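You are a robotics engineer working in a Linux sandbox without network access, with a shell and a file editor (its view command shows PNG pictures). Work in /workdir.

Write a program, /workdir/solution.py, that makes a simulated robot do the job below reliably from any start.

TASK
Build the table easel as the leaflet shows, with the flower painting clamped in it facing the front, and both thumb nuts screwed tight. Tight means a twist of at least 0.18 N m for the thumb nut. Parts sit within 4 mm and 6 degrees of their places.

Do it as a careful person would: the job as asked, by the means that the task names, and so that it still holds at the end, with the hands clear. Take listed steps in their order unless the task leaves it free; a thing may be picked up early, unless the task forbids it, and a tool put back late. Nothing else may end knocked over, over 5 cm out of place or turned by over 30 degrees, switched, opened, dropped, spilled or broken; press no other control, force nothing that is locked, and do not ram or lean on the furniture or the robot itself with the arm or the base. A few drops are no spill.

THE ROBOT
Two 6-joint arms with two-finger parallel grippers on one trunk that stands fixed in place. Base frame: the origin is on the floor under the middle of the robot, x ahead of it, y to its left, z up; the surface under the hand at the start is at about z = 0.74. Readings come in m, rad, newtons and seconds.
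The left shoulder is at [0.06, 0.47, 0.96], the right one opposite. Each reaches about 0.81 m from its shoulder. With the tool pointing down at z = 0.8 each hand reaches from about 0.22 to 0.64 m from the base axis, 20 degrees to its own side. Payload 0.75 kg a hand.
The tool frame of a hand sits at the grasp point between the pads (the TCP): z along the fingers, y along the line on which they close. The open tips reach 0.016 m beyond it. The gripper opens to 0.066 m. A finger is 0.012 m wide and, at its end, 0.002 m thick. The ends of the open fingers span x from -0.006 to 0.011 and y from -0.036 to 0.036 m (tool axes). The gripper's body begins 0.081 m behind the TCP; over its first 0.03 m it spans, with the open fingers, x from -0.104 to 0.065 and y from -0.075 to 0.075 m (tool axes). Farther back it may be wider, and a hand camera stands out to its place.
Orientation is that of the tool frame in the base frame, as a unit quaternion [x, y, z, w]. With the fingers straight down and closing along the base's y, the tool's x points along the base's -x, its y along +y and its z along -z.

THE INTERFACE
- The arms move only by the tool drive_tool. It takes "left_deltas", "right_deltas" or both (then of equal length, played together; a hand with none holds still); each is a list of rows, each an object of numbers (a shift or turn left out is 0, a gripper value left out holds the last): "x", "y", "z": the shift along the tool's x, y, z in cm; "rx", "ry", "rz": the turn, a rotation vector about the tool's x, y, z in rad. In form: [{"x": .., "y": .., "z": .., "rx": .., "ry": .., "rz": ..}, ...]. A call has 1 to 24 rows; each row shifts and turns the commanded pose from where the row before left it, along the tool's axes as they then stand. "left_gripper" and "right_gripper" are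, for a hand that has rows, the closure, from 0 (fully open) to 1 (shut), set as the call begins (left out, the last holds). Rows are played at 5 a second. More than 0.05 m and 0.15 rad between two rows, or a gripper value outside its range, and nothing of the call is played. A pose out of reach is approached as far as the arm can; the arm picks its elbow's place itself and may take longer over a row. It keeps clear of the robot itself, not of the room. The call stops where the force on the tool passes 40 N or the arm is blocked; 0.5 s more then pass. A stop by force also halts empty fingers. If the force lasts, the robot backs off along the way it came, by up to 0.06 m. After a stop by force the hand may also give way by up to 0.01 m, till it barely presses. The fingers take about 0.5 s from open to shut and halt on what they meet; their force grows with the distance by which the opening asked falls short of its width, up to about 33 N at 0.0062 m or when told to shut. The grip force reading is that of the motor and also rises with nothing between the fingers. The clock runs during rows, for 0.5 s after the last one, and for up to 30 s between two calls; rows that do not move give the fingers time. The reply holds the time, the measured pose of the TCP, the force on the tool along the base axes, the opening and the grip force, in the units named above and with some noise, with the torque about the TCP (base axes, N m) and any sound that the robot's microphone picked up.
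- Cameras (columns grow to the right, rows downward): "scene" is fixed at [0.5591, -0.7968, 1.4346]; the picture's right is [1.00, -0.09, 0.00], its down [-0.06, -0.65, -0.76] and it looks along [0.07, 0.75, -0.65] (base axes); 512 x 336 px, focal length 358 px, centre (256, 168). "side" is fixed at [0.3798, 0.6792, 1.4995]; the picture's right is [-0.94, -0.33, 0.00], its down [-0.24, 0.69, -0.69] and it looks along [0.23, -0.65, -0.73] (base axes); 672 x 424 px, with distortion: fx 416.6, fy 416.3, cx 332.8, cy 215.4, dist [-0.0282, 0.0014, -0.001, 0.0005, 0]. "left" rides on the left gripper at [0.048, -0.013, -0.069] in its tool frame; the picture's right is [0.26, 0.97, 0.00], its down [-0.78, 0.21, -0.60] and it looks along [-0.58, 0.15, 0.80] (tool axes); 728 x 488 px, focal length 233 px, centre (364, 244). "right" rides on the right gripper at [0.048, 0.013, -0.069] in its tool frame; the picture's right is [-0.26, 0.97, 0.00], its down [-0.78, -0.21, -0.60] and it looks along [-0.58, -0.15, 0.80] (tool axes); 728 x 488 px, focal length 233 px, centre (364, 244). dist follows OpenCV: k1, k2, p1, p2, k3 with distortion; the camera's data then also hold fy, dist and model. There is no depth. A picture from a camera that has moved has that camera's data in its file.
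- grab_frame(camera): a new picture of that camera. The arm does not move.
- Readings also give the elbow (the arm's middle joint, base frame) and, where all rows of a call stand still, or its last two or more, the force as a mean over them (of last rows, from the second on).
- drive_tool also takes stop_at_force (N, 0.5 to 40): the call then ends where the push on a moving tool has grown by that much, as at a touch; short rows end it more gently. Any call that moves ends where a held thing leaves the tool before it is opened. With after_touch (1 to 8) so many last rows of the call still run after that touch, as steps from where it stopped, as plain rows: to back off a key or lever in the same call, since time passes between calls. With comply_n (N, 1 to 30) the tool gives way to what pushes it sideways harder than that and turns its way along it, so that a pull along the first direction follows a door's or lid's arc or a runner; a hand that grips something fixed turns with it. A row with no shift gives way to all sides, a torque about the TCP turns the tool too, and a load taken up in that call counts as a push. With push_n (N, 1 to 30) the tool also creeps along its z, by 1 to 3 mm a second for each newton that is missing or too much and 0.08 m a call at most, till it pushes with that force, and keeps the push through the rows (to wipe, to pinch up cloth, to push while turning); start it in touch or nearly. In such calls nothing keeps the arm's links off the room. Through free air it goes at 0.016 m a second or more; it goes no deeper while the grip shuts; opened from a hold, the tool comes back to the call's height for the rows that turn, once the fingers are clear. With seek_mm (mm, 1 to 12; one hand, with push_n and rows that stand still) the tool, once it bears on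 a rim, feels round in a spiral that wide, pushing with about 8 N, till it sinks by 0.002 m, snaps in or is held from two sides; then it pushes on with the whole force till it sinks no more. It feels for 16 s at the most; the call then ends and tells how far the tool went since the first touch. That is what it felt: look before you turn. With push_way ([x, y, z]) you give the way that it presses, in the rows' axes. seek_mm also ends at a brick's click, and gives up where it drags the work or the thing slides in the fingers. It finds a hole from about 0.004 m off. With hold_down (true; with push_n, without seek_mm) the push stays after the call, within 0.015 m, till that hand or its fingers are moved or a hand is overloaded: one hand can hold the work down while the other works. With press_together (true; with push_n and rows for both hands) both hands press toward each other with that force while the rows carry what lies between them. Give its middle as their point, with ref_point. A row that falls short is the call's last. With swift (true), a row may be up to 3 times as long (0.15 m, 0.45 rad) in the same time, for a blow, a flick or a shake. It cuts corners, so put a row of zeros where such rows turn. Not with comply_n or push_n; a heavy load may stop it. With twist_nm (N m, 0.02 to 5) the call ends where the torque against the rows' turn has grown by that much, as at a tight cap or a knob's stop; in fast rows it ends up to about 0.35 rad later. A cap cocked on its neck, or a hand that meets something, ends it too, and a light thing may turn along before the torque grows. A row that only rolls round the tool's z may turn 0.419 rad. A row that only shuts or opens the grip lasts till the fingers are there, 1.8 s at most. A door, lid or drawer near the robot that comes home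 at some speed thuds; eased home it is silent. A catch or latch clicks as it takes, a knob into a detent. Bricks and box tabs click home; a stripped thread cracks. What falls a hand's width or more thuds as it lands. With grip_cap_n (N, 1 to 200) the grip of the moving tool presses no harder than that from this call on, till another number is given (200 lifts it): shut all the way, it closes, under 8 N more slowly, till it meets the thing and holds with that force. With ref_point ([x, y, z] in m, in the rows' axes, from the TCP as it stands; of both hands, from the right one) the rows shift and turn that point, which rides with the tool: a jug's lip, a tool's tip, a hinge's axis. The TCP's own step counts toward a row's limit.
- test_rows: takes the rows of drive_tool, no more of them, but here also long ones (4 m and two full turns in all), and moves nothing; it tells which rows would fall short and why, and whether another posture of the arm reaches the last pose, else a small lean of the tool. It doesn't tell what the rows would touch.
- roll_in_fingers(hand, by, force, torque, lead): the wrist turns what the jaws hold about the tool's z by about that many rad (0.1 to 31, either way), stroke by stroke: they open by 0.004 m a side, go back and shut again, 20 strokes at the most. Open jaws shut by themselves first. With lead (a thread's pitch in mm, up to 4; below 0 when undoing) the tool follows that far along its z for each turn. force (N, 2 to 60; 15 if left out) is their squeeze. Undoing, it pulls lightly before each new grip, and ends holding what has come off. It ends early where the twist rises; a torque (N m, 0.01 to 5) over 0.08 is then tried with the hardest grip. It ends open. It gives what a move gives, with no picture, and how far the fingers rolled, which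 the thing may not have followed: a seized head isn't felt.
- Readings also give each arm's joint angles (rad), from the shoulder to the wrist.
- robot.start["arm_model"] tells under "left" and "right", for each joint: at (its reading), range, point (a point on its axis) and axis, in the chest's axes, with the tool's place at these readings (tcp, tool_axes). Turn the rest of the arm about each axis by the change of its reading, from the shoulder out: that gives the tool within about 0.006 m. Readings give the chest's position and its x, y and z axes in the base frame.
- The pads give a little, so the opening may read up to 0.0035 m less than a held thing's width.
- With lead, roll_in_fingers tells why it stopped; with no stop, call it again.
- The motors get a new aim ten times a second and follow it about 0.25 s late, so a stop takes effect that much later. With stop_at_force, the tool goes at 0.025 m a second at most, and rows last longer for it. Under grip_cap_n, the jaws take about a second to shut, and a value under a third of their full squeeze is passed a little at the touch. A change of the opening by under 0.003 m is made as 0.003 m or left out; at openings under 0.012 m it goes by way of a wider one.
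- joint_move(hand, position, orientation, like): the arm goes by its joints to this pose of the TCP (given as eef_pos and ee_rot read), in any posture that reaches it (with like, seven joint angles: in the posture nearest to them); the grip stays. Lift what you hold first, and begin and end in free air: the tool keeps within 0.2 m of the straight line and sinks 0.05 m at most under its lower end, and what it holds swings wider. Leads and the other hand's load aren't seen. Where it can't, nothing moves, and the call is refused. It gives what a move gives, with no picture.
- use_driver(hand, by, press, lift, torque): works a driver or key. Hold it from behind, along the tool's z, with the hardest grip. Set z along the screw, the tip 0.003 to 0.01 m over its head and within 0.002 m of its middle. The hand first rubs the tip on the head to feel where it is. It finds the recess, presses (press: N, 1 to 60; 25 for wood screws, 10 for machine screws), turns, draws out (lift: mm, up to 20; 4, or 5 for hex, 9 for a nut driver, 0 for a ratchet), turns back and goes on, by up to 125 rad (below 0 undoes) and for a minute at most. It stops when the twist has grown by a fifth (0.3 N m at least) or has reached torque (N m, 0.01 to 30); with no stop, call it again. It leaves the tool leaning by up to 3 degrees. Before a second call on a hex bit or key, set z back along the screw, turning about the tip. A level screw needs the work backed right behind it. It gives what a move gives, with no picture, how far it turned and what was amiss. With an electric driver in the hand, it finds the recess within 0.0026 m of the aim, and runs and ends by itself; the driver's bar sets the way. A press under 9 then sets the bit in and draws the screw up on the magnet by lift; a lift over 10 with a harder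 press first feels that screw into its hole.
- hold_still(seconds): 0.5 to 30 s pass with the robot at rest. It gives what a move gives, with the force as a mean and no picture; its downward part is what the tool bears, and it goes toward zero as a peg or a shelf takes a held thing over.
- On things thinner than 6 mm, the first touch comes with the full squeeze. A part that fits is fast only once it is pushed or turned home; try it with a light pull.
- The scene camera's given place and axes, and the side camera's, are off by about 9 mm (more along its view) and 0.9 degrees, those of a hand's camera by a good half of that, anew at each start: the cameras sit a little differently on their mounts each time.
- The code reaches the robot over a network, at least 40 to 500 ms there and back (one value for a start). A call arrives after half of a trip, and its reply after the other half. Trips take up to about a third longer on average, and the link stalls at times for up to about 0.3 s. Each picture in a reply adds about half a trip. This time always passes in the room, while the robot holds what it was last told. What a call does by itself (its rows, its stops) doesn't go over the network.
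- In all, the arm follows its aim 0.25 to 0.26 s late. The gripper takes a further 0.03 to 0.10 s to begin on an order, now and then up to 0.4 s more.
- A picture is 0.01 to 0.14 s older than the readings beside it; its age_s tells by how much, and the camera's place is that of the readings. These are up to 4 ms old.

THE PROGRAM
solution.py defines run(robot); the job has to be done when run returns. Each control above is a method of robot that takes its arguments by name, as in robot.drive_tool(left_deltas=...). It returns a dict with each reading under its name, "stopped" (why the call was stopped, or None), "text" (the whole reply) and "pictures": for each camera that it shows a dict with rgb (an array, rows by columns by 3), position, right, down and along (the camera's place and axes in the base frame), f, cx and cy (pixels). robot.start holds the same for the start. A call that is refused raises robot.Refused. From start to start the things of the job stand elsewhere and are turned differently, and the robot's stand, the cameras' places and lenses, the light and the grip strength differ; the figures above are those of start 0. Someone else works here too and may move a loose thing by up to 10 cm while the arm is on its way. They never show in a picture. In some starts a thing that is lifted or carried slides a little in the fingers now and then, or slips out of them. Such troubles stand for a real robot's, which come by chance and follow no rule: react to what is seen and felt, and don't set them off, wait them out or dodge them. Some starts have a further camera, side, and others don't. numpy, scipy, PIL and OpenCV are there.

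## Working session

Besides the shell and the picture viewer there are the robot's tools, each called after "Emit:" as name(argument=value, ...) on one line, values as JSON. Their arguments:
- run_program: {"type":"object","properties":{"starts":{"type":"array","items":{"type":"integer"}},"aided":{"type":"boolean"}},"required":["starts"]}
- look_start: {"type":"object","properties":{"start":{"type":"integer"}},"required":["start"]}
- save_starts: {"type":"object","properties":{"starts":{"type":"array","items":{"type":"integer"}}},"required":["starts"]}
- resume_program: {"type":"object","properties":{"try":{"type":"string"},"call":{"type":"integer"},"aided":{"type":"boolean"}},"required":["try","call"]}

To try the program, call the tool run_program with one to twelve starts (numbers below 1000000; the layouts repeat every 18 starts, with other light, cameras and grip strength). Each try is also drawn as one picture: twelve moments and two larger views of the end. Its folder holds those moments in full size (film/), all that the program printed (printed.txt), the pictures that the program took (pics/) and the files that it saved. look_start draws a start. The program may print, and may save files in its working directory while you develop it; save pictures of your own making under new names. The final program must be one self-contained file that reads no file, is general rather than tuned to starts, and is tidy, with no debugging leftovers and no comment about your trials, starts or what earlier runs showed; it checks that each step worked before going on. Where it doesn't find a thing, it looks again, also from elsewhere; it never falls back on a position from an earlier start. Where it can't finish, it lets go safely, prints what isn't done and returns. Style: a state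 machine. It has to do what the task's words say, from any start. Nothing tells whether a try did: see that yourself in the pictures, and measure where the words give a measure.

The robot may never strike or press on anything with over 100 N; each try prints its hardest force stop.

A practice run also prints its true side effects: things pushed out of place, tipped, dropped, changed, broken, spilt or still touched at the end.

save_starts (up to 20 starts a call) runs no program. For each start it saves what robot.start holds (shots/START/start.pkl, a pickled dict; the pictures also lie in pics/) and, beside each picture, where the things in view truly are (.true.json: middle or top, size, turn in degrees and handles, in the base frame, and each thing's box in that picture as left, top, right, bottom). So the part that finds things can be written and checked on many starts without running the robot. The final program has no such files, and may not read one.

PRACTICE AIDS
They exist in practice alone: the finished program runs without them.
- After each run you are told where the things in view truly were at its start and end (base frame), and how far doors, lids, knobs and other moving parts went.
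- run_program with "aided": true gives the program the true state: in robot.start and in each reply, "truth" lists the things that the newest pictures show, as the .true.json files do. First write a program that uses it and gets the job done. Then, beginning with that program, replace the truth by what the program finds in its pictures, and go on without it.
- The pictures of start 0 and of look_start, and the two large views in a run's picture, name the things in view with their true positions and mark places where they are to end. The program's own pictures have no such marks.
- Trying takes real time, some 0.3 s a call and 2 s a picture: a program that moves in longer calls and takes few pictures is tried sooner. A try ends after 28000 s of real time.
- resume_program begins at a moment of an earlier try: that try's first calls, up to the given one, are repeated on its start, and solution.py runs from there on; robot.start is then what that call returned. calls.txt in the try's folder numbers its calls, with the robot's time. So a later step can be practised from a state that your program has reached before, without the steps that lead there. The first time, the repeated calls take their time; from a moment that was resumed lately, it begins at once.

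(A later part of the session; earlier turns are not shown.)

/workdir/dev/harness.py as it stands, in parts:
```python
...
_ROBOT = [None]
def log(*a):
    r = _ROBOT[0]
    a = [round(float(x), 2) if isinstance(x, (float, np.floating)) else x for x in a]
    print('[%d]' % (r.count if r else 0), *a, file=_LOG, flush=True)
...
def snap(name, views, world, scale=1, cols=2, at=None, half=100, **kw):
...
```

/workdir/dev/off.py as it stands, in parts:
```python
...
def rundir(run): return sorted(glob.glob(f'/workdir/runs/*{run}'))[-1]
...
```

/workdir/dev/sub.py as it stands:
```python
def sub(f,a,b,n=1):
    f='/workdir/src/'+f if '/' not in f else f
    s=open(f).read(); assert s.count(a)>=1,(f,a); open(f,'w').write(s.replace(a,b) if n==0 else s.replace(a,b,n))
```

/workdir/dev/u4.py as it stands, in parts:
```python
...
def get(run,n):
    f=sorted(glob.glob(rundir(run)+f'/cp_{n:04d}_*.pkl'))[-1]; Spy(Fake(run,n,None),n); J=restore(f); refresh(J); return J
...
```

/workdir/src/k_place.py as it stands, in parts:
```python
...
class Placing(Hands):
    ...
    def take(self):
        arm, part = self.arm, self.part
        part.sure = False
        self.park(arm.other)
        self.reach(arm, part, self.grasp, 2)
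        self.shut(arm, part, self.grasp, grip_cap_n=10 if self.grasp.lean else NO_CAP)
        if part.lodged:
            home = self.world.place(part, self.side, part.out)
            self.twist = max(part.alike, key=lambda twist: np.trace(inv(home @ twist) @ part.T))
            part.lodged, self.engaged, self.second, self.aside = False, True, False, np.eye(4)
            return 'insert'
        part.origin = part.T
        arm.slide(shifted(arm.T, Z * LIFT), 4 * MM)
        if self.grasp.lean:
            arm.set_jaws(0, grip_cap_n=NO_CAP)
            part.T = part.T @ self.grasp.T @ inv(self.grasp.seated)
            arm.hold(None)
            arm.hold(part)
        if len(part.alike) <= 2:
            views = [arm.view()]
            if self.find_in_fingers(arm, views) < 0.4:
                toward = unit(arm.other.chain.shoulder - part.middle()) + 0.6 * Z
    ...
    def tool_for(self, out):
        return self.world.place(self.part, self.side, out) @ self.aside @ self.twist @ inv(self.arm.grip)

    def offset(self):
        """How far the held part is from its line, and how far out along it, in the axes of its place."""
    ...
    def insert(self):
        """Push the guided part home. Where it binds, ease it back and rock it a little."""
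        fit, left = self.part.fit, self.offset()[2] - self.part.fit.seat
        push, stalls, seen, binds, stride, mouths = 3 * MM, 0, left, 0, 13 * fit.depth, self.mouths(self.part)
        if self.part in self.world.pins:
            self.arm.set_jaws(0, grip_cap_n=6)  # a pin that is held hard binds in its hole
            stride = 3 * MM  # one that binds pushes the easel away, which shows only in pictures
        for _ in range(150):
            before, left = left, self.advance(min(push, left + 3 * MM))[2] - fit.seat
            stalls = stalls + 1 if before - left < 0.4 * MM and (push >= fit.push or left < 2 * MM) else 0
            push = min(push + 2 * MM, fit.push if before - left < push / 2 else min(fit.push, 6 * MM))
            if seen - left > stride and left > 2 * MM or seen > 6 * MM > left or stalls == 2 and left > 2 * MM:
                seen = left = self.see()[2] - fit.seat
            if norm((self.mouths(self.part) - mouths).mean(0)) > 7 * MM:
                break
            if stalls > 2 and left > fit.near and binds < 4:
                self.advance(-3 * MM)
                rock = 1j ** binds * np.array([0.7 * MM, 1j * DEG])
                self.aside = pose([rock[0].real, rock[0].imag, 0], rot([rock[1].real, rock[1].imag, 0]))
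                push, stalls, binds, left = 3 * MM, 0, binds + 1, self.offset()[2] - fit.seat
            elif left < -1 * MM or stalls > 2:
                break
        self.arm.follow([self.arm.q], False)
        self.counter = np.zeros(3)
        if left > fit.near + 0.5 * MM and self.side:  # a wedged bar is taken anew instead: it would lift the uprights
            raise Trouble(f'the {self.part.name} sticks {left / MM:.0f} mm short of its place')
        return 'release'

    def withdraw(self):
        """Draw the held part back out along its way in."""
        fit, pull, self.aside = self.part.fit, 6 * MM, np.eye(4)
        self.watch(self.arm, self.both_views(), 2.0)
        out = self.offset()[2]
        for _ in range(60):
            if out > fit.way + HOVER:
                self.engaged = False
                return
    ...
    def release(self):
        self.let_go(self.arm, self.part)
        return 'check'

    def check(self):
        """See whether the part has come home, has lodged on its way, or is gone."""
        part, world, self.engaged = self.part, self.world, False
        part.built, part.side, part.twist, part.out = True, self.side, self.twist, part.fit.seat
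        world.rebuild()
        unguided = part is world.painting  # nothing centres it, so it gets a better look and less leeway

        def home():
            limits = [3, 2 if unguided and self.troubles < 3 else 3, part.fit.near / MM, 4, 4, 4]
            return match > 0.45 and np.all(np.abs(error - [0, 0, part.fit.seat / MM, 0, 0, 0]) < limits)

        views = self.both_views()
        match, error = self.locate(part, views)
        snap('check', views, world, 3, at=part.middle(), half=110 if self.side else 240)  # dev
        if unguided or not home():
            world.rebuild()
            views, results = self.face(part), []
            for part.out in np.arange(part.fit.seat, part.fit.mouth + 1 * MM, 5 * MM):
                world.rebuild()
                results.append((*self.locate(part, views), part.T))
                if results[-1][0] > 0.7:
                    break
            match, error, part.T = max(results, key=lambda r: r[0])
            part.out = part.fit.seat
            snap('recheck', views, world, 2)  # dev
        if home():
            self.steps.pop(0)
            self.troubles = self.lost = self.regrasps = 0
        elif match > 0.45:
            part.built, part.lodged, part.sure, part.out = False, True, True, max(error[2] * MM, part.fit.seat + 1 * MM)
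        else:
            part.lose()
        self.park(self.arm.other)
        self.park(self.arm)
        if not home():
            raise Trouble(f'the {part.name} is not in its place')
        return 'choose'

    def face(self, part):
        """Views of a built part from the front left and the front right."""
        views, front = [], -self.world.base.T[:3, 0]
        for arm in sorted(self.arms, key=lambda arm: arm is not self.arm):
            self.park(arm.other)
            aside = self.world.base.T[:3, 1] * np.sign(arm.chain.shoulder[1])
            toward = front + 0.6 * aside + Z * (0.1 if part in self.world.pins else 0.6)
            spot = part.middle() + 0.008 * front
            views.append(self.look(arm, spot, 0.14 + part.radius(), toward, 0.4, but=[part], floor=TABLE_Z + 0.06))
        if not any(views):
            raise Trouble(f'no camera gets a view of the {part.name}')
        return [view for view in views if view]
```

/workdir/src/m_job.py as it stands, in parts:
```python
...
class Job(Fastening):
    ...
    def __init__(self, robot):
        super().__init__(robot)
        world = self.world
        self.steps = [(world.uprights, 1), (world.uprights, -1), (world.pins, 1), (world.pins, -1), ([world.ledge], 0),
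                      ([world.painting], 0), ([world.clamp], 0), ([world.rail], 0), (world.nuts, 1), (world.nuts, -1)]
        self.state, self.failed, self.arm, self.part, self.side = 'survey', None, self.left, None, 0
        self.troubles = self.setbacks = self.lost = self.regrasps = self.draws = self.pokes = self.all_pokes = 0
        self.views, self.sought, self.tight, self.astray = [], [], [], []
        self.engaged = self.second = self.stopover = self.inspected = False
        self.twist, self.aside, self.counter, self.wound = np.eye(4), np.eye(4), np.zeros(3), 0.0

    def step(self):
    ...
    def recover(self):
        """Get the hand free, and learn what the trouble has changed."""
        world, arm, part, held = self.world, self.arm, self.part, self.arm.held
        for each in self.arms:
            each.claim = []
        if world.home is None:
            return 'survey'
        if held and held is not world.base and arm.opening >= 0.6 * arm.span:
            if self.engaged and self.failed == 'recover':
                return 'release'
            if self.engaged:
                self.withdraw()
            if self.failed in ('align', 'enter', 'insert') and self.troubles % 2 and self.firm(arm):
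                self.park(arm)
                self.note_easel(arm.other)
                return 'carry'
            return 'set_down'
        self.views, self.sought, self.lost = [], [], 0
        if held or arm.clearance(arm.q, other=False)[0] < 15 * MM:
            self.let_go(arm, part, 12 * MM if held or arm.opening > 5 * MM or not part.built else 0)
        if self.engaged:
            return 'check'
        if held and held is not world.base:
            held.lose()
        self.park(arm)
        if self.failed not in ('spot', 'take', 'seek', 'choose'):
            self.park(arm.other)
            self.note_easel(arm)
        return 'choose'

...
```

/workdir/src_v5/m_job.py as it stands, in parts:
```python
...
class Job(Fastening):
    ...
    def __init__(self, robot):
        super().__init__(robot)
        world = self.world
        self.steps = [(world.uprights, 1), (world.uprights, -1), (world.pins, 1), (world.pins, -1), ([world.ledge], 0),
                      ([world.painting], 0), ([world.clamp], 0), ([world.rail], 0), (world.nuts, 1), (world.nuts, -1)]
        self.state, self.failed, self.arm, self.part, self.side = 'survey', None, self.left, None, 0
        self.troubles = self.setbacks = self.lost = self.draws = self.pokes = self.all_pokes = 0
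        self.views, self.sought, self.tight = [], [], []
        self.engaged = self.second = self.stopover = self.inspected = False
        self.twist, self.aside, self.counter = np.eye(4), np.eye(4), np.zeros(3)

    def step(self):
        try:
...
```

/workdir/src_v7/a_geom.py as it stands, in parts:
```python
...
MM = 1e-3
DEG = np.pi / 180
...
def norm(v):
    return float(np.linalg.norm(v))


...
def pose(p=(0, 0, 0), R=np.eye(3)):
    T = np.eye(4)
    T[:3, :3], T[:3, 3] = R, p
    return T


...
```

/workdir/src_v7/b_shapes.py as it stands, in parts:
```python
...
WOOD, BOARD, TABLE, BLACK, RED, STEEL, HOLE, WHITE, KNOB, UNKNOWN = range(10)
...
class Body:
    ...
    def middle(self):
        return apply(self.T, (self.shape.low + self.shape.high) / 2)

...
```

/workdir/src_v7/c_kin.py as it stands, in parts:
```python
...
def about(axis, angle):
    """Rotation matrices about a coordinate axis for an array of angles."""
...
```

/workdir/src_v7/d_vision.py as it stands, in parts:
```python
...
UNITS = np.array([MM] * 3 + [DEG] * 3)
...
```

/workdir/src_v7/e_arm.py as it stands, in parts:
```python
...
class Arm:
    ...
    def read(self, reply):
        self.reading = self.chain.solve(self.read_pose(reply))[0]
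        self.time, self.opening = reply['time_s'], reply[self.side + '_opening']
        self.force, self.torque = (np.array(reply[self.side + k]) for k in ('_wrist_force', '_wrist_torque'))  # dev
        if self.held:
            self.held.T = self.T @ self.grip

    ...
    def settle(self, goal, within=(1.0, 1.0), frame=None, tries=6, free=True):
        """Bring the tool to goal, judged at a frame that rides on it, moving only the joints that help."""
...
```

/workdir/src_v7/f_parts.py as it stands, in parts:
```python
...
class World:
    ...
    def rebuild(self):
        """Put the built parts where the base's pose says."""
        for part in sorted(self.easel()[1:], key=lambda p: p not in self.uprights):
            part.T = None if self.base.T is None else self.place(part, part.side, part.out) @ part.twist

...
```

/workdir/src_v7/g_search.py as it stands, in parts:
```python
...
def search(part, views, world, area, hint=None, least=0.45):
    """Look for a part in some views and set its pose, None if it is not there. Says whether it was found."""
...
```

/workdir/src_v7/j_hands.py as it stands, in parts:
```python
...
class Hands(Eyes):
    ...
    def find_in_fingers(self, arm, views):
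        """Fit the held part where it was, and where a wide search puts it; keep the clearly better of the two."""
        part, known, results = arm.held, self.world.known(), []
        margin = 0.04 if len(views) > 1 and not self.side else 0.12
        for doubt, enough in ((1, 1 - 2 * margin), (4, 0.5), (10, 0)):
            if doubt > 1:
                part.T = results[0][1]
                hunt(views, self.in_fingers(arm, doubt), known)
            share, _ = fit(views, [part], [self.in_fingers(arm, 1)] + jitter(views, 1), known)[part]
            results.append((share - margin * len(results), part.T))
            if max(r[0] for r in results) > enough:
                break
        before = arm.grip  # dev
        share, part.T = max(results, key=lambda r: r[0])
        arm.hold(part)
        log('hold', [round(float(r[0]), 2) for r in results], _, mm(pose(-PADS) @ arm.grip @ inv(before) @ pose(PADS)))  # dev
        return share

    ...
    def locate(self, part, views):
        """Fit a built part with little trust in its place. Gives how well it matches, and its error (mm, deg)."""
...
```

View /workdir/v/a.png

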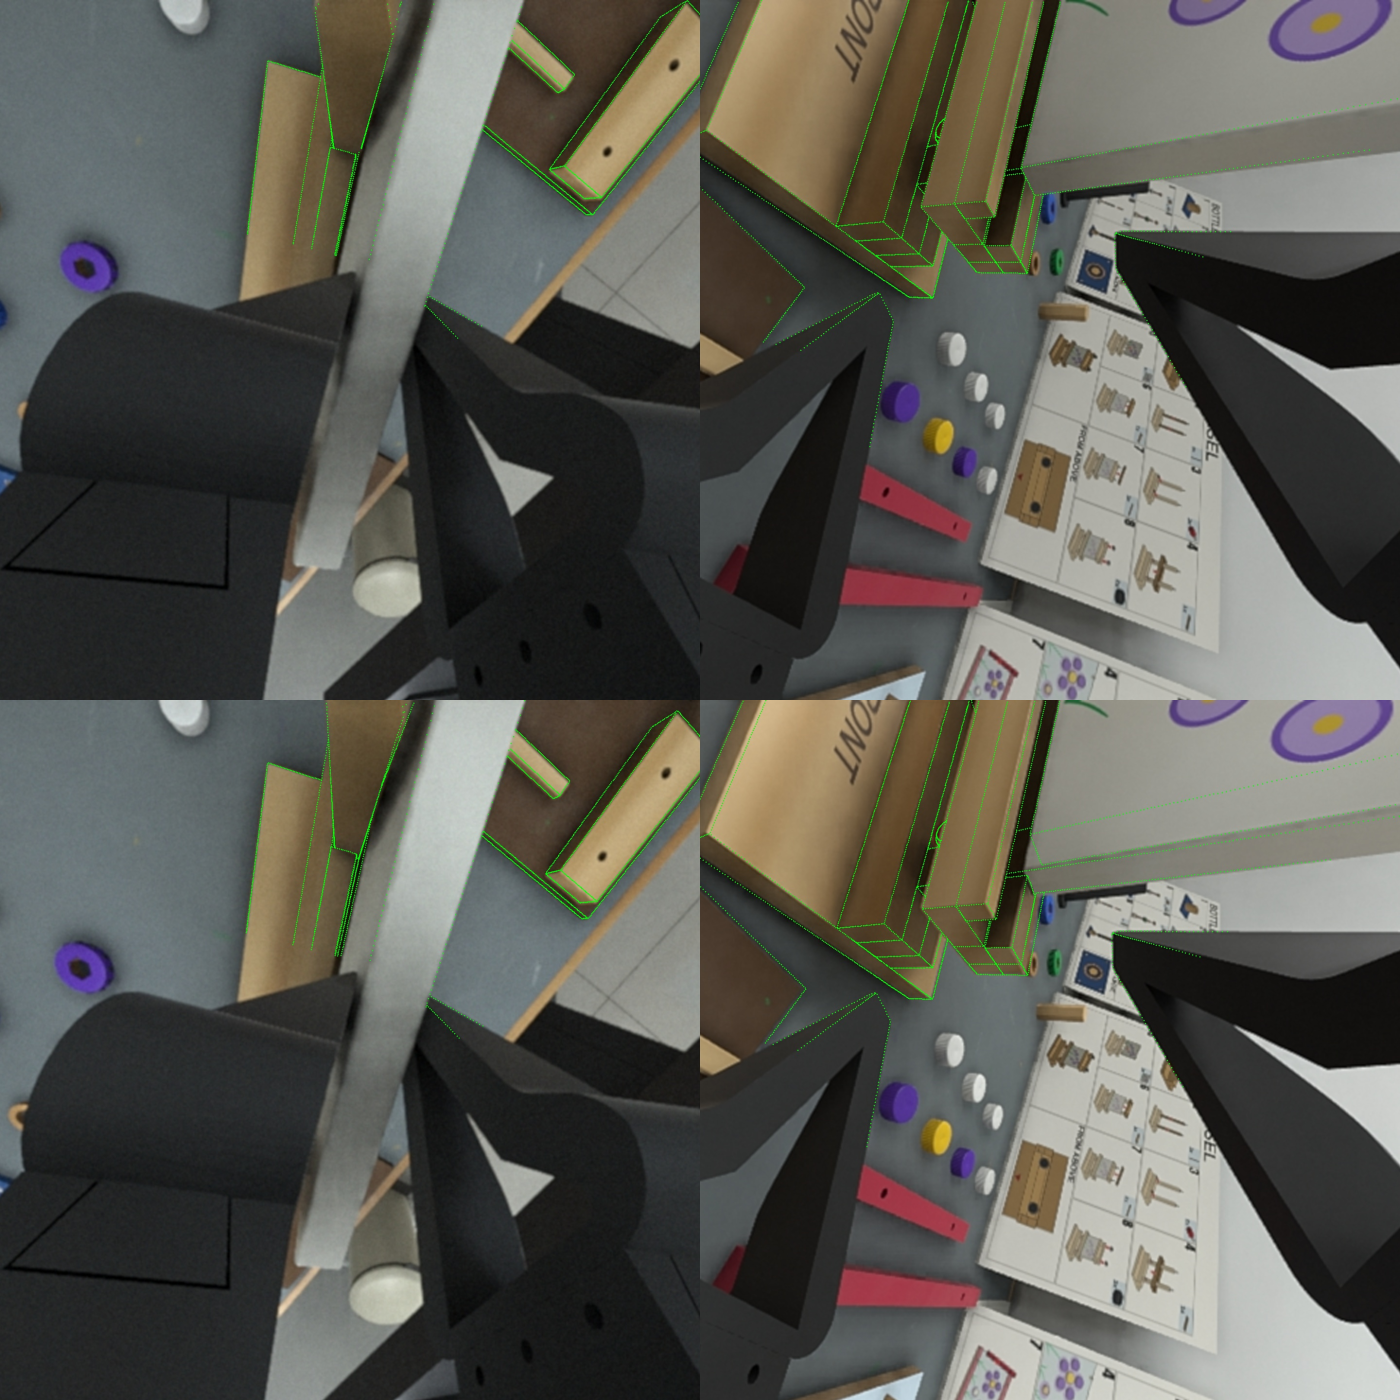

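```bash
cd /workdir && python - <<'EOF'
import glob,re,numpy as np
for d in sorted(glob.glob('/workdir/runs/05[0689]*')+glob.glob('/workdir/runs/06*')):
    st=None; out=[]; fin=None
    for l in open(d+'/log.txt'):
        m=re.search(r'== (\D+)(\d+)',l)
        if m: st=(m.group(1),int(m.group(2)))
        if st and st[1]==5:
            m=re.search(r'\] hold (\[.*?\]) \d+ \[(.*?)\]',l)
            if m:
                e=np.array(m.group(2).split(),float)
                if np.linalg.norm(e[:3])>4.5: out.append((st[0],m.group(1),e[:3].tolist(),e[4]))
            m=re.search(r'locate painting 0 ([\d.]+) (\d+) \[(.*?)\]',l)
            if m and out: out.append(('loc',m.group(1),m.group(3).split()[1]))
    if out: print(d[-12:],out[:5])
EOF
sed -n '/^class Outline/,/^def hunt/p' src/d_vision.py
```

```text
056_start116 [('align', '[0.71, 0.61]', [0.8, -1.0, -7.0], np.float64(-3.8)), ('align', '[0.73, 0.7]', [-0.5, 0.2, 4.6], np.float64(2.4)), ('loc', '0.5', '-1.5'), ('loc', '0.8', '-1.4')]
056_start117 [('take', '[0.18, 0.35, 0.23]', [3.4, 0.7, 3.7], np.float64(12.4)), ('take', '[0.29, 0.93]', [-4.9, -0.1, -3.0], np.float64(-18.4)), ('loc', '0.87', '-0.5'), ('loc', '0.91', '-0.5')]
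056_start221 [('align', '[0.87, 0.82]', [0.9, -0.2, 5.3], np.float64(-1.3)), ('loc', '0.78', '-1.'), ('loc', '0.84', '-1.1')]
058_start314 [('align', '[0.88, 0.83]', [-1.2, -0.1, 4.8], np.float64(-0.8)), ('loc', '0.7', '-0.1'), ('loc', '0.68', '-0.8'), ('loc', '0.37', '-0.9'), ('loc', '0.41', '-0.7')]
059_start310 [('align', '[0.67, 0.56]', [0.2, -0.7, -5.6], np.float64(-2.1)), ('loc', '0.62', '2.7'), ('loc', '0.78', '1.5')]
059_start322 [('take', '[0.22, 0.24, 0.13]', [-7.4, 1.2, 2.4], np.float64(5.9)), ('take', '[0.29, 0.89]', [-6.7, -0.1, 1.1], np.float64(-8.5)), ('loc', '0.79', '-0.8'), ('loc', '0.75', '-0.9')]
060_start331 [('align', '[0.76, 0.75]', [1.1, -0.7, -4.5], np.float64(3.5)), ('loc', '0.24', '-4.2'), ('loc', '0.87', '3.2'), ('loc', '0.22', '0.5'), ('loc', '0.95', '-0.3')]
060_start341 [('align', '[0.86, 0.81]', [-3.3, -0.0, 4.1], np.float64(6.4)), ('loc', '0.73', '1.1'), ('loc', '0.93', '1.3')]
061_start342 [('align', '[0.51, 0.69]', [2.4, 0.4, 4.0], np.float64(0.4)), ('loc', '0.76', '0.4'), ('loc', '0.91', '0.3')]
061_start349 [('align', '[0.72, 0.77]', [-11.8, 0.1, -3.7], np.float64(-0.6)), ('loc', '0.76', '4.3'), ('loc', '0.65', '-2.'), ('loc', '0.68', '-4.2'), ('loc', '0.33', '-2.1')]
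061_start350 [('align', '[0.67, 0.68]', [-10.5, 0.5, -4.1], np.float64(-0.0)), ('loc', '0.64', '1.5'), ('loc', '0.67', '-2.'), ('loc', '0.68', '-1.4'), ('loc', '0.31', '-1.1')]
class Outline:
    """Points on the edges of one body that should show in a view, with the change of colour across them."""

    def __init__(self, view, body, world, spacing=3.0, most=200, clear=1.6):
        shape, eye, bodies = body.shape, view.T[:3, 3], world + view.grippers()
        places = apply(body.T, shape.points)
        pixel, depth = view.project(places)
        along = view.project(apply(body.T, shape.points + shape.steps))[0] - pixel
        facing = np.einsum('nij,nj->ni', shape.normals, apply(inv(body.T), eye) - shape.points) > 0
        keep = (depth > 0.02) & view.inside(pixel) & np.where(shape.smooth, facing.sum(1) == 1, facing.any(1))
        run = np.cumsum(np.linalg.norm(along, axis=1) * keep)
        i = np.flatnonzero(keep & (np.diff(np.floor(run / max(spacing, run[-1] / (4 * most))), prepend=0) > 0))
        i = i[cast(bodies, eye, view.rays(pixel[i]))[0] > np.linalg.norm(places[i] - eye, axis=1) - 0.7 * MM]
        normal = unit(along[i]) @ np.array([[0, 1], [-1, 0]])
        beside = pixel[i] + np.array([-clear, -0.15, 0.15, clear])[:, None, None] * normal
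        _, colour, material, _ = cast(bodies, eye, view.rays(beside.reshape(-1, 2)))
        colour, material = colour.reshape(4, -1, 3), material.reshape(4, -1)
        change = colour[2] - colour[1]
        stray = np.linalg.norm(colour[0] - colour[1], axis=1) + np.linalg.norm(colour[3] - colour[2], axis=1)
        size = np.linalg.norm(change, axis=1)
        grey = np.isin(material[1:3], (TABLE, UNKNOWN, STEEL))
        change[grey.any(0) & np.isin(material[1:3], (WOOD, RED)).any(0), 0] *= 0.3
        good = np.flatnonzero((size > 22) & (stray < 0.7 * size) & ~grey.all(0))
        good = good[np.unique(np.linspace(0, len(good) - 1, min(most, len(good))).astype(int))]
        self.view, self.body, self.points = view, body, shape.points[i[good]]
        self.normal, self.change = normal[good], change[good]

    def __len__(self):
        return len(self.points)

    def match(self, reach):
        """Look up to reach pixels across each edge for it; sets target and strength."""
        pixel = self.view.project(apply(self.body.T, self.points))[0]
        offsets = np.arange(-np.ceil(reach) - 2, np.ceil(reach) + 2.1, 0.5)
        along = self.normal @ np.array([[0, 1], [-1, 0]])
        line = pixel[:, None] + offsets[:, None] * self.normal[:, None]
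        profile = sum(sample(self.view.image, line + k * along[:, None]) for k in (-1, 0, 1)) / 3
        slope = (profile[:, 4:] - profile[:, :-4] + profile[:, 3:-1] - profile[:, 1:-3]) / 1.5
        offsets = offsets[2:-2]
        size = np.linalg.norm(self.change, axis=1)
        response = np.einsum('nkc,nc->nk', slope, self.change / size[:, None])
        peak = (response[:, 1:-1] >= response[:, :-2]) & (response[:, 1:-1] > response[:, 2:])
        fair = response[:, 1:-1] > 0.45 * np.linalg.norm(slope[:, 1:-1], axis=2)
        worth = np.minimum(response[:, 1:-1], 0.7 * size[:, None]) * np.exp(-0.7 * (offsets[1:-1] / reach) ** 2)
        worth = worth * (peak & fair)
        k, rows = worth.argmax(1) + 1, np.arange(len(pixel))
        a, b, c = (response[rows, k + d] for d in (-1, 0, 1))
        offset = offsets[k] + 0.25 * np.clip((a - c) / np.minimum(a - 2 * b + c, -1e-6), -1, 1)
        self.target = pixel + offset[:, None] * self.normal
        self.strength = np.clip(b / 25, 0.3, 1) * ((worth.max(1) > 0) & (b > np.maximum(6, 0.1 * size)))

    def misfit(self):
        """Distances from the targets in pixels, the points, and the distances' slopes by the points' places."""
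        places = apply(self.body.T, self.points)
        c = apply(inv(self.view.T), places)
        z = np.maximum(c[:, 2:], 1e-3)
        r = np.sum((c[:, :2] / z * self.view.f + self.view.centre - self.target) * self.normal, axis=1)
        g = np.c_[self.normal, -np.sum(self.normal * c[:, :2], axis=1) / z[:, 0]] * self.view.f / z
        return r, places, g @ self.view.T[:3, :3].T


class Slack:
    """Bodies or views that may move as one, by about sigma (mm, degrees) along and about the axes of a frame.

    The anchor is where the first of them is expected; without one, that is where it stands.
    """

    def __init__(self, members, sigma, frame=None, anchor=None):
        self.members, self.sigma = members, np.repeat(sigma, 6 // len(sigma)) * UNITS
        frame = members[0].T if frame is None else frame
        self.frame = frame if anchor is None else anchor @ inv(members[0].T) @ frame
        self.x = gap(inv(self.frame) @ frame, np.eye(4))

    def now(self):
        return self.frame @ pose(self.x[:3], rot(self.x[3:]))

    def move(self, x):
        before, self.x = inv(self.now()), x
        step = self.now() @ before
        for member in self.members:
            member.T = tidy(step @ member.T)

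    def slopes(self, places, gradients):
        axes = self.frame[:3, :3]
        return np.c_[gradients @ axes, np.cross(places - apply(self.frame, self.x[:3]), gradients) @ axes]


def fit(views, bodies, slacks, world, reaches=(7, 5, 3, 2)):
    """Use the slack till the bodies' edges lie on the pictures' edges. Gives each body's (share found, points)."""
    prior = np.concatenate([s.sigma for s in slacks]) ** -2.0
    for reach in reaches:
        outlines = [o for o in (Outline(v, b, world) for v in views for b in bodies) if len(o) > 2]
        for o in outlines:
            o.match(reach)
        for _ in range(4):
            x = np.concatenate([s.x for s in slacks])
            H, g = np.diag(prior), prior * x
            for o in outlines:
                r, places, gradients = o.misfit()
                sides = [(o.body in s.members) - (o.view in s.members) for s in slacks]
                J = np.hstack([side * s.slopes(places, gradients) if side else np.zeros((len(r), 6))
                               for side, s in zip(sides, slacks)])
                weighted = J.T * (o.strength / (1 + (r / (0.25 * reach)) ** 2))
                H, g = H + weighted @ J, g + weighted @ r
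            for s, new in zip(slacks, (x - np.linalg.solve(H, g)).reshape(-1, 6)):
                s.move(new)
    spread = np.linalg.inv(H)
    for k, s in enumerate(slacks):
        s.spread = spread[6 * k:6 * k + 6, 6 * k:6 * k + 6]
    hits = {b: np.concatenate([[]] + [(np.abs(o.misfit()[0]) < 1) & (o.strength > 0) for o in outlines if o.body is b])
            for b in bodies}
    return {b: (h.sum() / (len(h) + 3), len(h)) for b, h in hits.items()}


def put(things, poses):
    for thing, T in zip(things, poses):
        thing.T = T


def overall(shares):
    return sum(share * points for share, points in shares.values()) / (sum(n for _, n in shares.values()) + 10)


def hunt(views, slack, world, blurs=(4.0, 2.5, 1.5), tries=1500):
```

```bash
cd /workdir && cat > /tmp/e3.py <<'EOF'
exec(open('/workdir/dev/sub.py').read())
sub('k_place.py','''            world.rebuild()
            views, results = self.face(part), []
            for part.out in np.arange(part.fit.seat, part.fit.mouth + 1 * MM, 5 * MM):
                world.rebuild()
                results.append((*self.locate(part, views), part.T))
                if results[-1][0] > 0.7:
                    break
            match, error, part.T = max(results, key=lambda r: r[0])
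            part.out = part.fit.seat
            snap('recheck', views, world, 2)  # dev
''','''            world.rebuild()
            match, error = self.trace(part, self.face(part))
''')
sub('k_place.py','''    def face(self, part):
''','''    def trace(self, part, views):
        """Locate a built part from several guesses along its way in, the painting also along the ledge."""
        fit, results = part.fit, []
        asides, enough = ((0, 7, -7, 14, -14), 0.85) if part is self.world.painting else ((0,), 0.7)
        for part.out, aside in product(np.arange(fit.seat, fit.mouth + 1 * MM, 5 * MM), asides):
            part.twist = pose(Y * aside * MM) @ self.twist
            self.world.rebuild()
            match, error = self.locate(part, views)
            results.append((match - 0.03 * bool(aside), error + [0, aside, 0, 0, 0, 0], part.T))
            if match > enough:
                break
        part.out, part.twist = fit.seat, self.twist
        match, error, part.T = max(results, key=lambda r: r[0])
        log('trace', match, error, [(round(float(r[0]), 2), round(float(r[1][1]))) for r in results])  # dev
        snap('recheck', views, self.world, 2)  # dev
        return match, error

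    def face(self, part):
''')
sub('j_hands.py',"margin = 0.04 if len(views) > 1 and not self.side else 0.12","margin = 0.04 if len(views) > 1 and part.material == WOOD and not self.side else 0.12")
EOF
python /tmp/e3.py; grep -n "import" src/a_geom.py; sed -n 1,25p dev/u4.py
```

```text
16:from copy import copy
17:from functools import cached_property
18:from itertools import islice
20:import cv2
21:import numpy as np
22:from scipy.optimize import least_squares
23:from scipy.spatial import ConvexHull
24:from scipy.spatial.distance import cdist
25:from scipy.spatial.transform import Rotation
exec(open('/workdir/dev/off.py').read())
def get(run,n):
    f=sorted(glob.glob(rundir(run)+f'/cp_{n:04d}_*.pkl'))[-1]; Spy(Fake(run,n,None),n); J=restore(f); refresh(J); return J
if __name__=='__main__':
  for run,n in (('044_start5',547),('044_start5',977),('044_start11',568)):
    J=get(run,n); pin,world,arm=J.part,J.world,J.arm
    frame = world.upright_at(pin.side)
    toward = frame[:3, :3] @ [-0.8, 1 if arm is J.left else -1, 0.1]
    points = apply(frame, np.array([(-x, 0, 64) for x in (9, 15, 21, 27)]) * MM)
    for dist,spread in ((0.13,0.25),(0.13,0.5),(0.18,0.4),(0.1,0.4)):
        t=time.process_time(); V=list(islice(J.vantages(arm,points,dist,toward,spread,but=[pin],floor=TABLE_Z+0.05),3))
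        print(run,n,pin.side,arm.side,dist,spread,len(V),[arm.route(q) is not None for q in V],[(unit(apply(inv(frame),(arm.chain.tool(q)@arm.mount)[:3,3])-[0,0,.067])*10).round() for q in V],round(time.process_time()-t,1))
  for run,n in (('044_start11',1015),('044_start11',1057)):
    J=get(run,n)
    for a in J.arms: print(n,a.side,(a.q/DEG).round(),mm(a.T),a.clearance(a.q)/MM,a.clearance(a.rest)/MM,a.opening,a.route(a.rest) is not None)
```

```bash
cd /workdir && sed -i 's/^from itertools import islice$/from itertools import islice, product/' src/a_geom.py && cat > dev/u44.py <<'EOF'
exec(open('/workdir/dev/u4.py').read().split("if __name__")[0])
import io,contextlib
runs=sys.argv[1:]
def true_y(R,n):
    for k in range(n,n-12,-1):
        T=R[k][2].get('truth'); T=(T['things'] if isinstance(T,dict) else T) or []
        p=[x for x in T if x['name']=='flower painting']; l=[x for x in T if x['name']=='easel ledge']
        if p and l: return round(float(((np.array(p[0]['centre'])-l[0]['centre'])@about(2,(l[0]['yaw']+90)*DEG))[1]/MM),1)
for run in runs:
    for f in sorted(glob.glob(rundir(run)+'/cp_*release5*'))[:2]:
        n=int(os.path.basename(f)[3:7]); J=get(run,n); lines=[]
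        log=lambda *a: lines.append((_ROBOT[0].count,a))
        snap=lambda *a,**k: None
        try: J.release(); J.check()
        except (Trouble,Done) as e: pass
        for c,a in lines:
            if a[0]=='trace': print(run,n,'true',true_y(_ROBOT[0].robot.R,c),round(a[1],2),a[2],a[3],flush=True)
EOF
(python dev/u44.py 061_start3{42,43,44,45,46,47,48,49} > /tmp/a.txt 2>&1 & python dev/u44.py 061_start3{50,51,52,53} 060_start3{30,31,40} 059_start3{22,29,10} > /tmp/b.txt 2>&1; wait); cat /tmp/a.txt /tmp/b.txt | cut -c1-230
```

```text
061_start342 533 true 1.1 0.91 [ 0.3  0.3  0.5  0.  -2.6 -0.6] [(0.91, 0)]
061_start343 534 true 0.0 0.75 [-0.8  0.1  0.3 -0.1 -1.2 -0. ] [(0.75, 0), (0.71, 0), (0.72, 0), (0.49, 13), (0.49, -12), (0.75, 0), (0.71, 0), (0.73, 0), (0.5, 14), (0.5, -12), (0.34, 0), (0.31, 1), (0.43, 0), (0.12, 13), (0.19, 
061_start344 517 true 1.8 0.86 [ 0.6  1.4  1.  -0.1 -3.2 -1.3] [(0.86, 1)]
061_start345 493 true -0.7 0.82 [ 0.5 -0.8  0.  -0.1 -0.8 -0.1] [(0.82, -1), (0.69, 2), (0.79, -1), (0.45, 14), (0.45, -14), (0.82, -1), (0.64, 2), (0.79, -1), (0.43, 13), (0.52, -12), (0.54, -1), (0.53, -1), (0.52, -1), (0.35, 14
061_start346 496 true -1.3 0.61 [-0.8 -1.5  0.1  0.  -1.4  0.3] [(0.61, -2), (0.45, 3), (0.57, -2), (0.41, 11), (0.39, -13), (0.61, -2), (0.58, -1), (0.57, -2), (0.4, 11), (0.38, -14), (0.41, -1), (0.35, -1), (0.4, -2), (0.18, 13)
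061_start347 552 true 0.3 0.94 [ 0.1 -0.8  0.5  0.1 -1.5 -0.3] [(0.94, -1)]
061_start348 506 true 4.2 0.84 [ 0.   4.   0.3 -0.1 -1.7 -0.1] [(0.84, 4), (0.81, 4), (0.67, -4), (0.67, 10), (0.59, -15), (0.83, 4), (0.81, 4), (0.67, -4), (0.66, 11), (0.59, -15), (0.37, 4), (0.34, 5), (0.3, -5), (0.2, 7), (0.2,
061_start348 551 true 4.6 0.85 [-0.5  3.6 -0.1  0.1 -1.7 -0.1] [(0.85, 4), (0.82, 4), (0.58, -5), (0.56, 13), (0.45, -15), (0.85, 4), (0.82, 4), (0.59, -5), (0.57, 12), (0.49, -14), (0.5, 3), (0.5, 4), (0.27, -8), (0.33, 12), (0.4
061_start349 539 true -11.0 0.86 [ -0.8 -10.3   0.5   0.   -3.   -0.4] [(0.65, -2), (0.51, 7), (0.86, -10)]
061_start349 571 true -5.0 0.94 [-0.1 -4.5 -0.2 -0.3 -1.8 -0.5] [(0.94, -4)]
061_start350 551 true -11.6 0.9 [ -0.1 -11.4   0.2   0.1  -1.4   0.4] [(0.67, -2), (0.52, 5), (0.9, -11)]
061_start350 597 true -8.8 0.86 [ 0.1 -8.9  0.3 -0.1 -1.   0. ] [(0.79, -6), (0.59, 7), (0.86, -9)]
061_start351 506 true 0.8 0.88 [-0.5  0.2  0.1 -0.  -1.8  0.3] [(0.88, 0)]
061_start352 514 true 2.1 0.88 [ 0.   1.8  0.5 -0.  -1.2 -0.2] [(0.88, 2)]
061_start353 503 true -0.1 0.91 [ 0.1 -0.5  0.5 -0.1 -1.1 -0.1] [(0.91, 0)]
060_start330 517 true 0.7 0.77 [ 0.3  1.3  0.2  0.  -1.6 -0.1] [(0.77, 1), (0.74, 1), (0.52, -5), (0.48, 12), (0.55, -13), (0.77, 1), (0.73, 1), (0.53, -5), (0.5, 12), (0.56, -13), (0.5, 1), (0.43, 2), (0.49, 1), (0.29, 13), (0.31
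060_start331 527 true 2.8 0.87 [-0.9  3.2  0.   0.1 -2.1  0.2] [(0.87, 3)]
060_start331 570 true 0.6 0.95 [-1.1 -0.3  0.3 -0.1 -2.  -0.1] [(0.95, 0)]
060_start340 581 true 0.2 0.73 [-0.2 -0.4  0.3 -0.1 -0.6 -0.5] [(0.72, 0), (0.68, 0), (0.69, -1), (0.45, 13), (0.5, -16), (0.73, 0), (0.69, 0), (0.7, -1), (0.42, 13), (0.52, -15), (0.39, 0), (0.36, 0), (0.37, 0), (0.27, 13), (0.23
059_start322 560 true -1.4 0.76 [-0.9 -0.9  0.1  0.  -1.3 -0.2] [(0.75, -1), (0.57, 4), (0.74, -1), (0.45, 13), (0.52, -12), (0.76, -1), (0.56, 5), (0.6, -4), (0.46, 12), (0.37, -11), (0.46, -1), (0.25, 2), (0.41, -1), (0.25, 14),
059_start329 511 true -3.1 0.8 [-0.1 -3.   0.5  0.2 -1.   0.2] [(0.79, -3), (0.57, 4), (0.76, -3), (0.49, 14), (0.57, -13), (0.8, -3), (0.56, 5), (0.77, -3), (0.47, 14), (0.58, -13), (0.44, -3), (0.27, 5), (0.43, -4), (0.2, 14), (
059_start329 559 true -0.3 0.78 [ 0.7 -0.2  0.5  0.  -1.  -0.2] [(0.78, 0), (0.75, 0), (0.55, -5), (0.5, 12), (0.46, -14), (0.78, 0), (0.75, 0), (0.55, -5), (0.46, 13), (0.46, -14), (0.53, 0), (0.52, 0), (0.51, -1), (0.33, 13), (0
059_start310 530 true 0.4 0.78 [ 0.2  1.5  0.1 -0.  -0.3 -0.1] [(0.78, 1), (0.75, 2), (0.61, -4), (0.58, 10), (0.58, -15), (0.78, 1), (0.76, 2), (0.61, -3), (0.57, 10), (0.59, -15), (0.46, 1), (0.44, 2), (0.35, -4), (0.29, 12), (0
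```

```bash
cd /workdir && cat > /tmp/e4.py <<'EOF'
exec(open('/workdir/dev/sub.py').read())
sub('k_place.py','''False, True, False, np.eye(4)
            return 'insert'
''','''False, True, False, np.eye(4)
            if part is self.world.painting:  # the check saw better than this hand how far it has to go
                self.aside = pose(Y * (self.offset()[1] - self.off_centre))
            return 'insert'
''')
sub('k_place.py','''mm short of its place')
        return 'release'
''','''mm short of its place')
        return 'centre' if self.part is self.world.painting else 'release'

    def centre(self):
        """Nothing guides the painting sideways, so the hand shifts it along the ledge to the middle."""
        out = self.offset()[2] + 0.5 * MM
        place = self.world.place(self.part, self.side, out) @ self.aside
        self.arm.settle(self.tool_for(out), (2.5, 0.7, 1.5, 0.7, 2, 1.5), place, free=False)
        log('centred', self.offset() / UNITS)  # dev
        return 'release'
''')
sub('k_place.py','''        unguided = part is world.painting  # nothing centres it, so it gets a better look and less leeway
''','''        unguided = part is world.painting
''')
sub('k_place.py','''max(error[2] * MM, part.fit.seat + 1 * MM)
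''','''max(error[2] * MM, part.fit.seat + 1 * MM)
            self.off_centre = error[1] * MM
''')
sub('m_job.py',"self.failed in ('align', 'enter', 'insert')","self.failed in ('align', 'enter', 'insert', 'centre')")
sub('m_job.py',"        self.twist, self.aside, self.counter, self.wound = np.eye(4), np.eye(4), np.zeros(3), 0.0\n","        self.twist, self.aside, self.counter = np.eye(4), np.eye(4), np.zeros(3)\n        self.wound = self.off_centre = 0.0\n")
EOF
python /tmp/e4.py; awk '/== take7/{f=1} /== check7/{f=0} f' runs/061_start344/log.txt | grep -v "  in \|confirm\|holed" | cut -c1-140 | head -90
```

```text
[620] == take7 t=1128
[624] reach head rail 0.89 [ 1.1 -1.8 -0. ] [ 1.1 -1.5  3.3 -0.2  0.2 -0.3]
[632] reach head rail 0.89 [-0.1  0.2  0.3] [ 1.1  0.7  0.9  0.1 -0.6 -0. ]
[635] at grasp [-0.1  0.5  0.4  0.3  0.2 -0.2]
[636] shut 20.9 27.1
[638] hold [0.7, 0.39] 197 [ 0.3  0.2 -0.1 -0.5 -0.2  0.6]
[639] == carry7 t=1157
[640] glance 0.61 [0.7 1.3 0.6]
[640] carry 0.49 0 [-34.7  37.2  46.  -20.2  64.8  34.5]
[640] raised 3
[641] STOP drive_tool stopped in row 17 (left hand): the held thing left the tool; the commanded pose is now the measured one
[641] TROUBLE the head rail has left the fingers
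[641] == recover7 t=1164
[649] sight [0.68, 0.68, 0.68]
[649] easel [553.9  46.  739.8   0.2  -0.2  24.3] [ 1.4  1.   0.2  0.1  0.2 -0.1]
[650] == choose7 t=1183
[650] == seek7 t=1183
[656] seek head rail [640. 235. 760.] ba90 up64 he61 ra124 th80 th78
[657] == choose7 t=1201
[657] == spot7 t=1201
[661] spot head rail 0.59 [ 8.7 14.   3.8] 33.66
[662] == choose7 t=1212
[662] plan head rail left 2.69 inf 0 [  0. -75.  10.] [ 0.4  0.9 -0.3  0.9 -0.3  0.4  0.3 -0.4 -0.8]
[662] == take7 t=1212
[666] reach head rail 0.44 [1.3 1.3 0.2] [-0.8  1.8 -1.2 -0.4 -0.7  1.2]
[669] reach head rail 0.36 [0.5 0.9 0. ] [-0.2  1.8 -1.2 -0.7  0.   0.4]
[669] TROUBLE the head rail is no longer where it was
[670] == recover7 t=1230
[675] == choose7 t=1243
[675] == spot7 t=1243
[680] spot head rail 0.88 [-4.2 -3.1  6.1] 8.84
[681] == choose7 t=1252
[681] plan head rail left 13.61 2.47 0 [  0. -60.  10.] [-0.3 -1.  -0.  -0.9  0.3 -0.5  0.4 -0.1 -0.9]
[681] == take7 t=1252
[684] reach head rail 0.69 [ 3.1  3.  -5.2] [ 4.9  2.6 -4.8  2.1  1.5  0.9]
[688] reach head rail 0.48 [ 2.6  2.1 -2.5] [ 3.2  1.3 -2.8  2.1  1.4 -0.4]
[695] at grasp [-2.1  2.1 -6.4  0.3  0.4  0.1]
[696] shut 13.3 27.0
[696] TROUBLE the fingers shut to 13 mm on the head rail
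[696] == recover7 t=1283
[701] == choose7 t=1296
[701] == see_pin7 t=1296
[705] sight [0.73, 0.75]
[705] pin 1 right 0.85 0.75 [-8.9 -9.8  2.2] ([1.7], ([0.551, 0.041], -66.0))
[708] == choose7 t=1322
[708] == see_pin7 t=1322
[711] sight [0.68, 0.68, 0.69]
[711] pin -1 right 0.75 0.0 [-10.8 -10.6   0. ] ([0.8], ([0.551, 0.041], -66.0))
[713] == choose7 t=1338
[713] == spot7 t=1338
[718] spot head rail 0.66 [-4.6 -4.1  3.8] 18.8
[719] == choose7 t=1352
[719] plan head rail left 23.37 4.7 4 [  0. -75.  10.] [-0.4 -0.9 -0.  -0.9  0.4 -0.2  0.1 -0.  -1. ]
[719] == take7 t=1352
[723] reach head rail 0.44 [-0.1  5.8 -0.8] [-1.5  5.  -2.5  0.8  0.4  0. ]
[725] reach head rail 0.38 [0.3 0.5 0.1] [ 0.2  1.6  0.2  0.2  0.2 -0. ]
[725] TROUBLE the head rail is no longer where it was
[726] == recover7 t=1373
[731] == choose7 t=1387
[731] == spot7 t=1387
[735] spot head rail 0.8 [ 1.8 -6.2 -2.2] 0.99
[736] == choose7 t=1398
[736] plan head rail left 31.37 7.01 4 [  0. -75.  10.] [-0.4 -0.9  0.1 -0.9  0.4 -0.1  0.1 -0.2 -1. ]
[736] == take7 t=1398
[742] reach head rail 0.41 [1.7 1.8 0.1] [ 1.7  3.   0.5 -0.2 -0.1  0.2]
[750] reach head rail 0.41 [0.  0.9 0.1] [ 1.6  0.8  4.6 -0.2  0.  -0.1]
[751] at grasp [ 0.2 -0.1 -0.7 -0.1 -0.2 -0.2]
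[752] shut 13.6 8.5
[752] TROUBLE the fingers shut to 14 mm on the head rail
[752] == recover7 t=1442
[757] == choose7 t=1455
[757] == spot7 t=1455
[762] spot head rail 0.67 [-0.6 -4.5 -0.8] 3.33
[763] == choose7 t=1466
[763] plan head rail left 39.87 5.03 4 [  0. -60.  10.] [-0.4 -0.9  0.  -0.9  0.3 -0.2  0.2 -0.1 -1. ]
[763] == take7 t=1466
[769] reach head rail 0.41 [3.  1.2 0.1] [ 3.4  1.4 -0.6 -0.6  0.4  0.5]
[773] reach head rail 0.39 [-1.1  0.8  0.1] [-0.6  1.3 -0.2 -0.1  0.4 -0.2]
[773] TROUBLE the head rail is no longer where it was
[774] == recover7 t=1497
[779] == choose7 t=1511
[779] == spot7 t=1511
[784] spot head rail 0.86 [-2.2 -2.5  9.3] 29.75
[785] == choose7 t=1522
[785] plan head rail left 12.69 3.11 0 [  0. -60.  10.] [-0.3 -0.9 -0.  -0.8  0.3 -0.6  0.6 -0.2 -0.8]
[785] == take7 t=1522
[788] reach head rail 0.7 [ 1.8  2.  -1.4] [2.8 3.6 0.3 0.6 0.9 0.1]
[791] reach head rail 0.68 [ 1.2  0.7 -2.4] [ 1.1 -0.8 -3.5  1.2  1.6  0.4]
[798] at grasp [-0.8  0.  -1.3  0.2 -0.3  0.1]
[799] shut 13.3 27.6
```

```bash
cd /workdir && awk '/\[799\] shut/{f=1} /== check7/{f=0} f' runs/061_start344/log.txt | grep -v "  in \|confirm\|holed" | cut -c1-140 | head -40; python - <<'EOF'
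import cv2,numpy as np,glob
d='/workdir/runs/061_start344/'
fs=[f for f in sorted(glob.glob(d+'0[678]*_spot.jpg'))]
print([f[-13:] for f in fs])
ims=[cv2.imread(f) for f in (fs[1],fs[2],fs[-2])]
ims=[cv2.resize(im,(1100,int(im.shape[0]*1100/im.shape[1])),interpolation=cv2.INTER_AREA) for im in ims]
cv2.imwrite('/workdir/v/a.png',np.vstack(ims))
EOF
```

```text
[799] shut 13.3 27.6
[799] TROUBLE the fingers shut to 13 mm on the head rail
[799] == recover7 t=1553
[804] == choose7 t=1565
[804] == spot7 t=1565
[809] spot head rail 0.97 [-14.6   2.    0.5] 32.42
[810] == choose7 t=1579
[810] plan head rail left 12.9 4.69 4 [  0. -15.  10.] [-0.3 -0.9 -0.  -0.9  0.3 -0.1  0.1 -0.  -1. ]
[810] == take7 t=1579
[813] reach head rail 0.95 [0.7 0.3 0.6] [-0.   0.7 -1.5 -0.7  0.7 -0.1]
[815] reach head rail 0.97 [ 0.2 -0.5 -0.1] [ 0.5 -0.3  0.   0.2  0.3  0.1]
[820] at grasp [ 0.7  0.1 -0.3 -0.1 -0.4  0.1]
[821] shut 21.5 7.8
[824] hold [0.92] 139 [-0.1 -0.7 -0.5 -0.6  0.7 -0.3]
[825] == set_down7 t=1609
[825] rest [485.  367.5 747.4   0.    0.  172.5] 0.0 2.15 0.0
[825] rest [ 560.   302.5  747.1   -0.    -0.  -172.5] 0.0 2.14 0.0
[825] rest [ 492.5  387.5  747.4   -0.    -0.  -172.5] 0.0 2.15 0.0
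[825] rest [552.5 290.  747.1  -0.   -0.  -90. ] 0.0 2.31 0.0
[825] rest [570.  247.5 747.   -0.   -0.  -90. ] 0.0 2.37 0.0
[825] rest [ 495.   312.5  747.2   -0.    -0.  -165. ] 0.0 2.14 0.0
[825] rest [ 510.   330.   747.3   -0.    -0.  -165. ] 0.0 2.14 0.0
[825] rest [507.5 385.  747.4   0.    0.  157.5] 0.0 2.18 0.0
[825] rest [542.5 310.  747.2   0.    0.  172.5] 0.0 2.15 0.0
[825] rest [540.  310.  747.2   0.    0.  172.5] 0.0 2.15 0.0
[825] rest [560.  327.5 747.2   0.    0.  172.5] 0.0 2.15 0.0
[825] rest [ 555.   307.5  747.2   -0.    -0.  -172.5] 0.0 2.14 0.0
[825] set down head rail [495.  312.5 747.2  -0.   -0.   15. ]
[831] == choose7 t=1634
[831] == see_pin7 t=1634
[835] sight [0.61, 0.62, 0.62]
[835] pin 1 left 0.83 0.75 [-10.    8.5   2.3] ([1.7], ([0.551, 0.041], -66.0))
[838] == choose7 t=1662
[838] == see_pin7 t=1662
[841] sight [0.66, 0.67, 0.67]
[841] pin -1 right 0.76 0.0 [ -9.9 -10.6   0.3] ([0.8], ([0.551, 0.041], -66.0))
[843] == choose7 t=1679
[843] == spot7 t=1679
[847] spot head rail 1.0 [-0.5 -0.1 -0.7] 1.55
[848] == choose7 t=1687
['0619_spot.jpg', '0661_spot.jpg', '0680_spot.jpg', '0718_spot.jpg', '0735_spot.jpg', '0762_spot.jpg', '0784_spot.jpg', '0809_spot.jpg', '0847_spot.jpg']
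```

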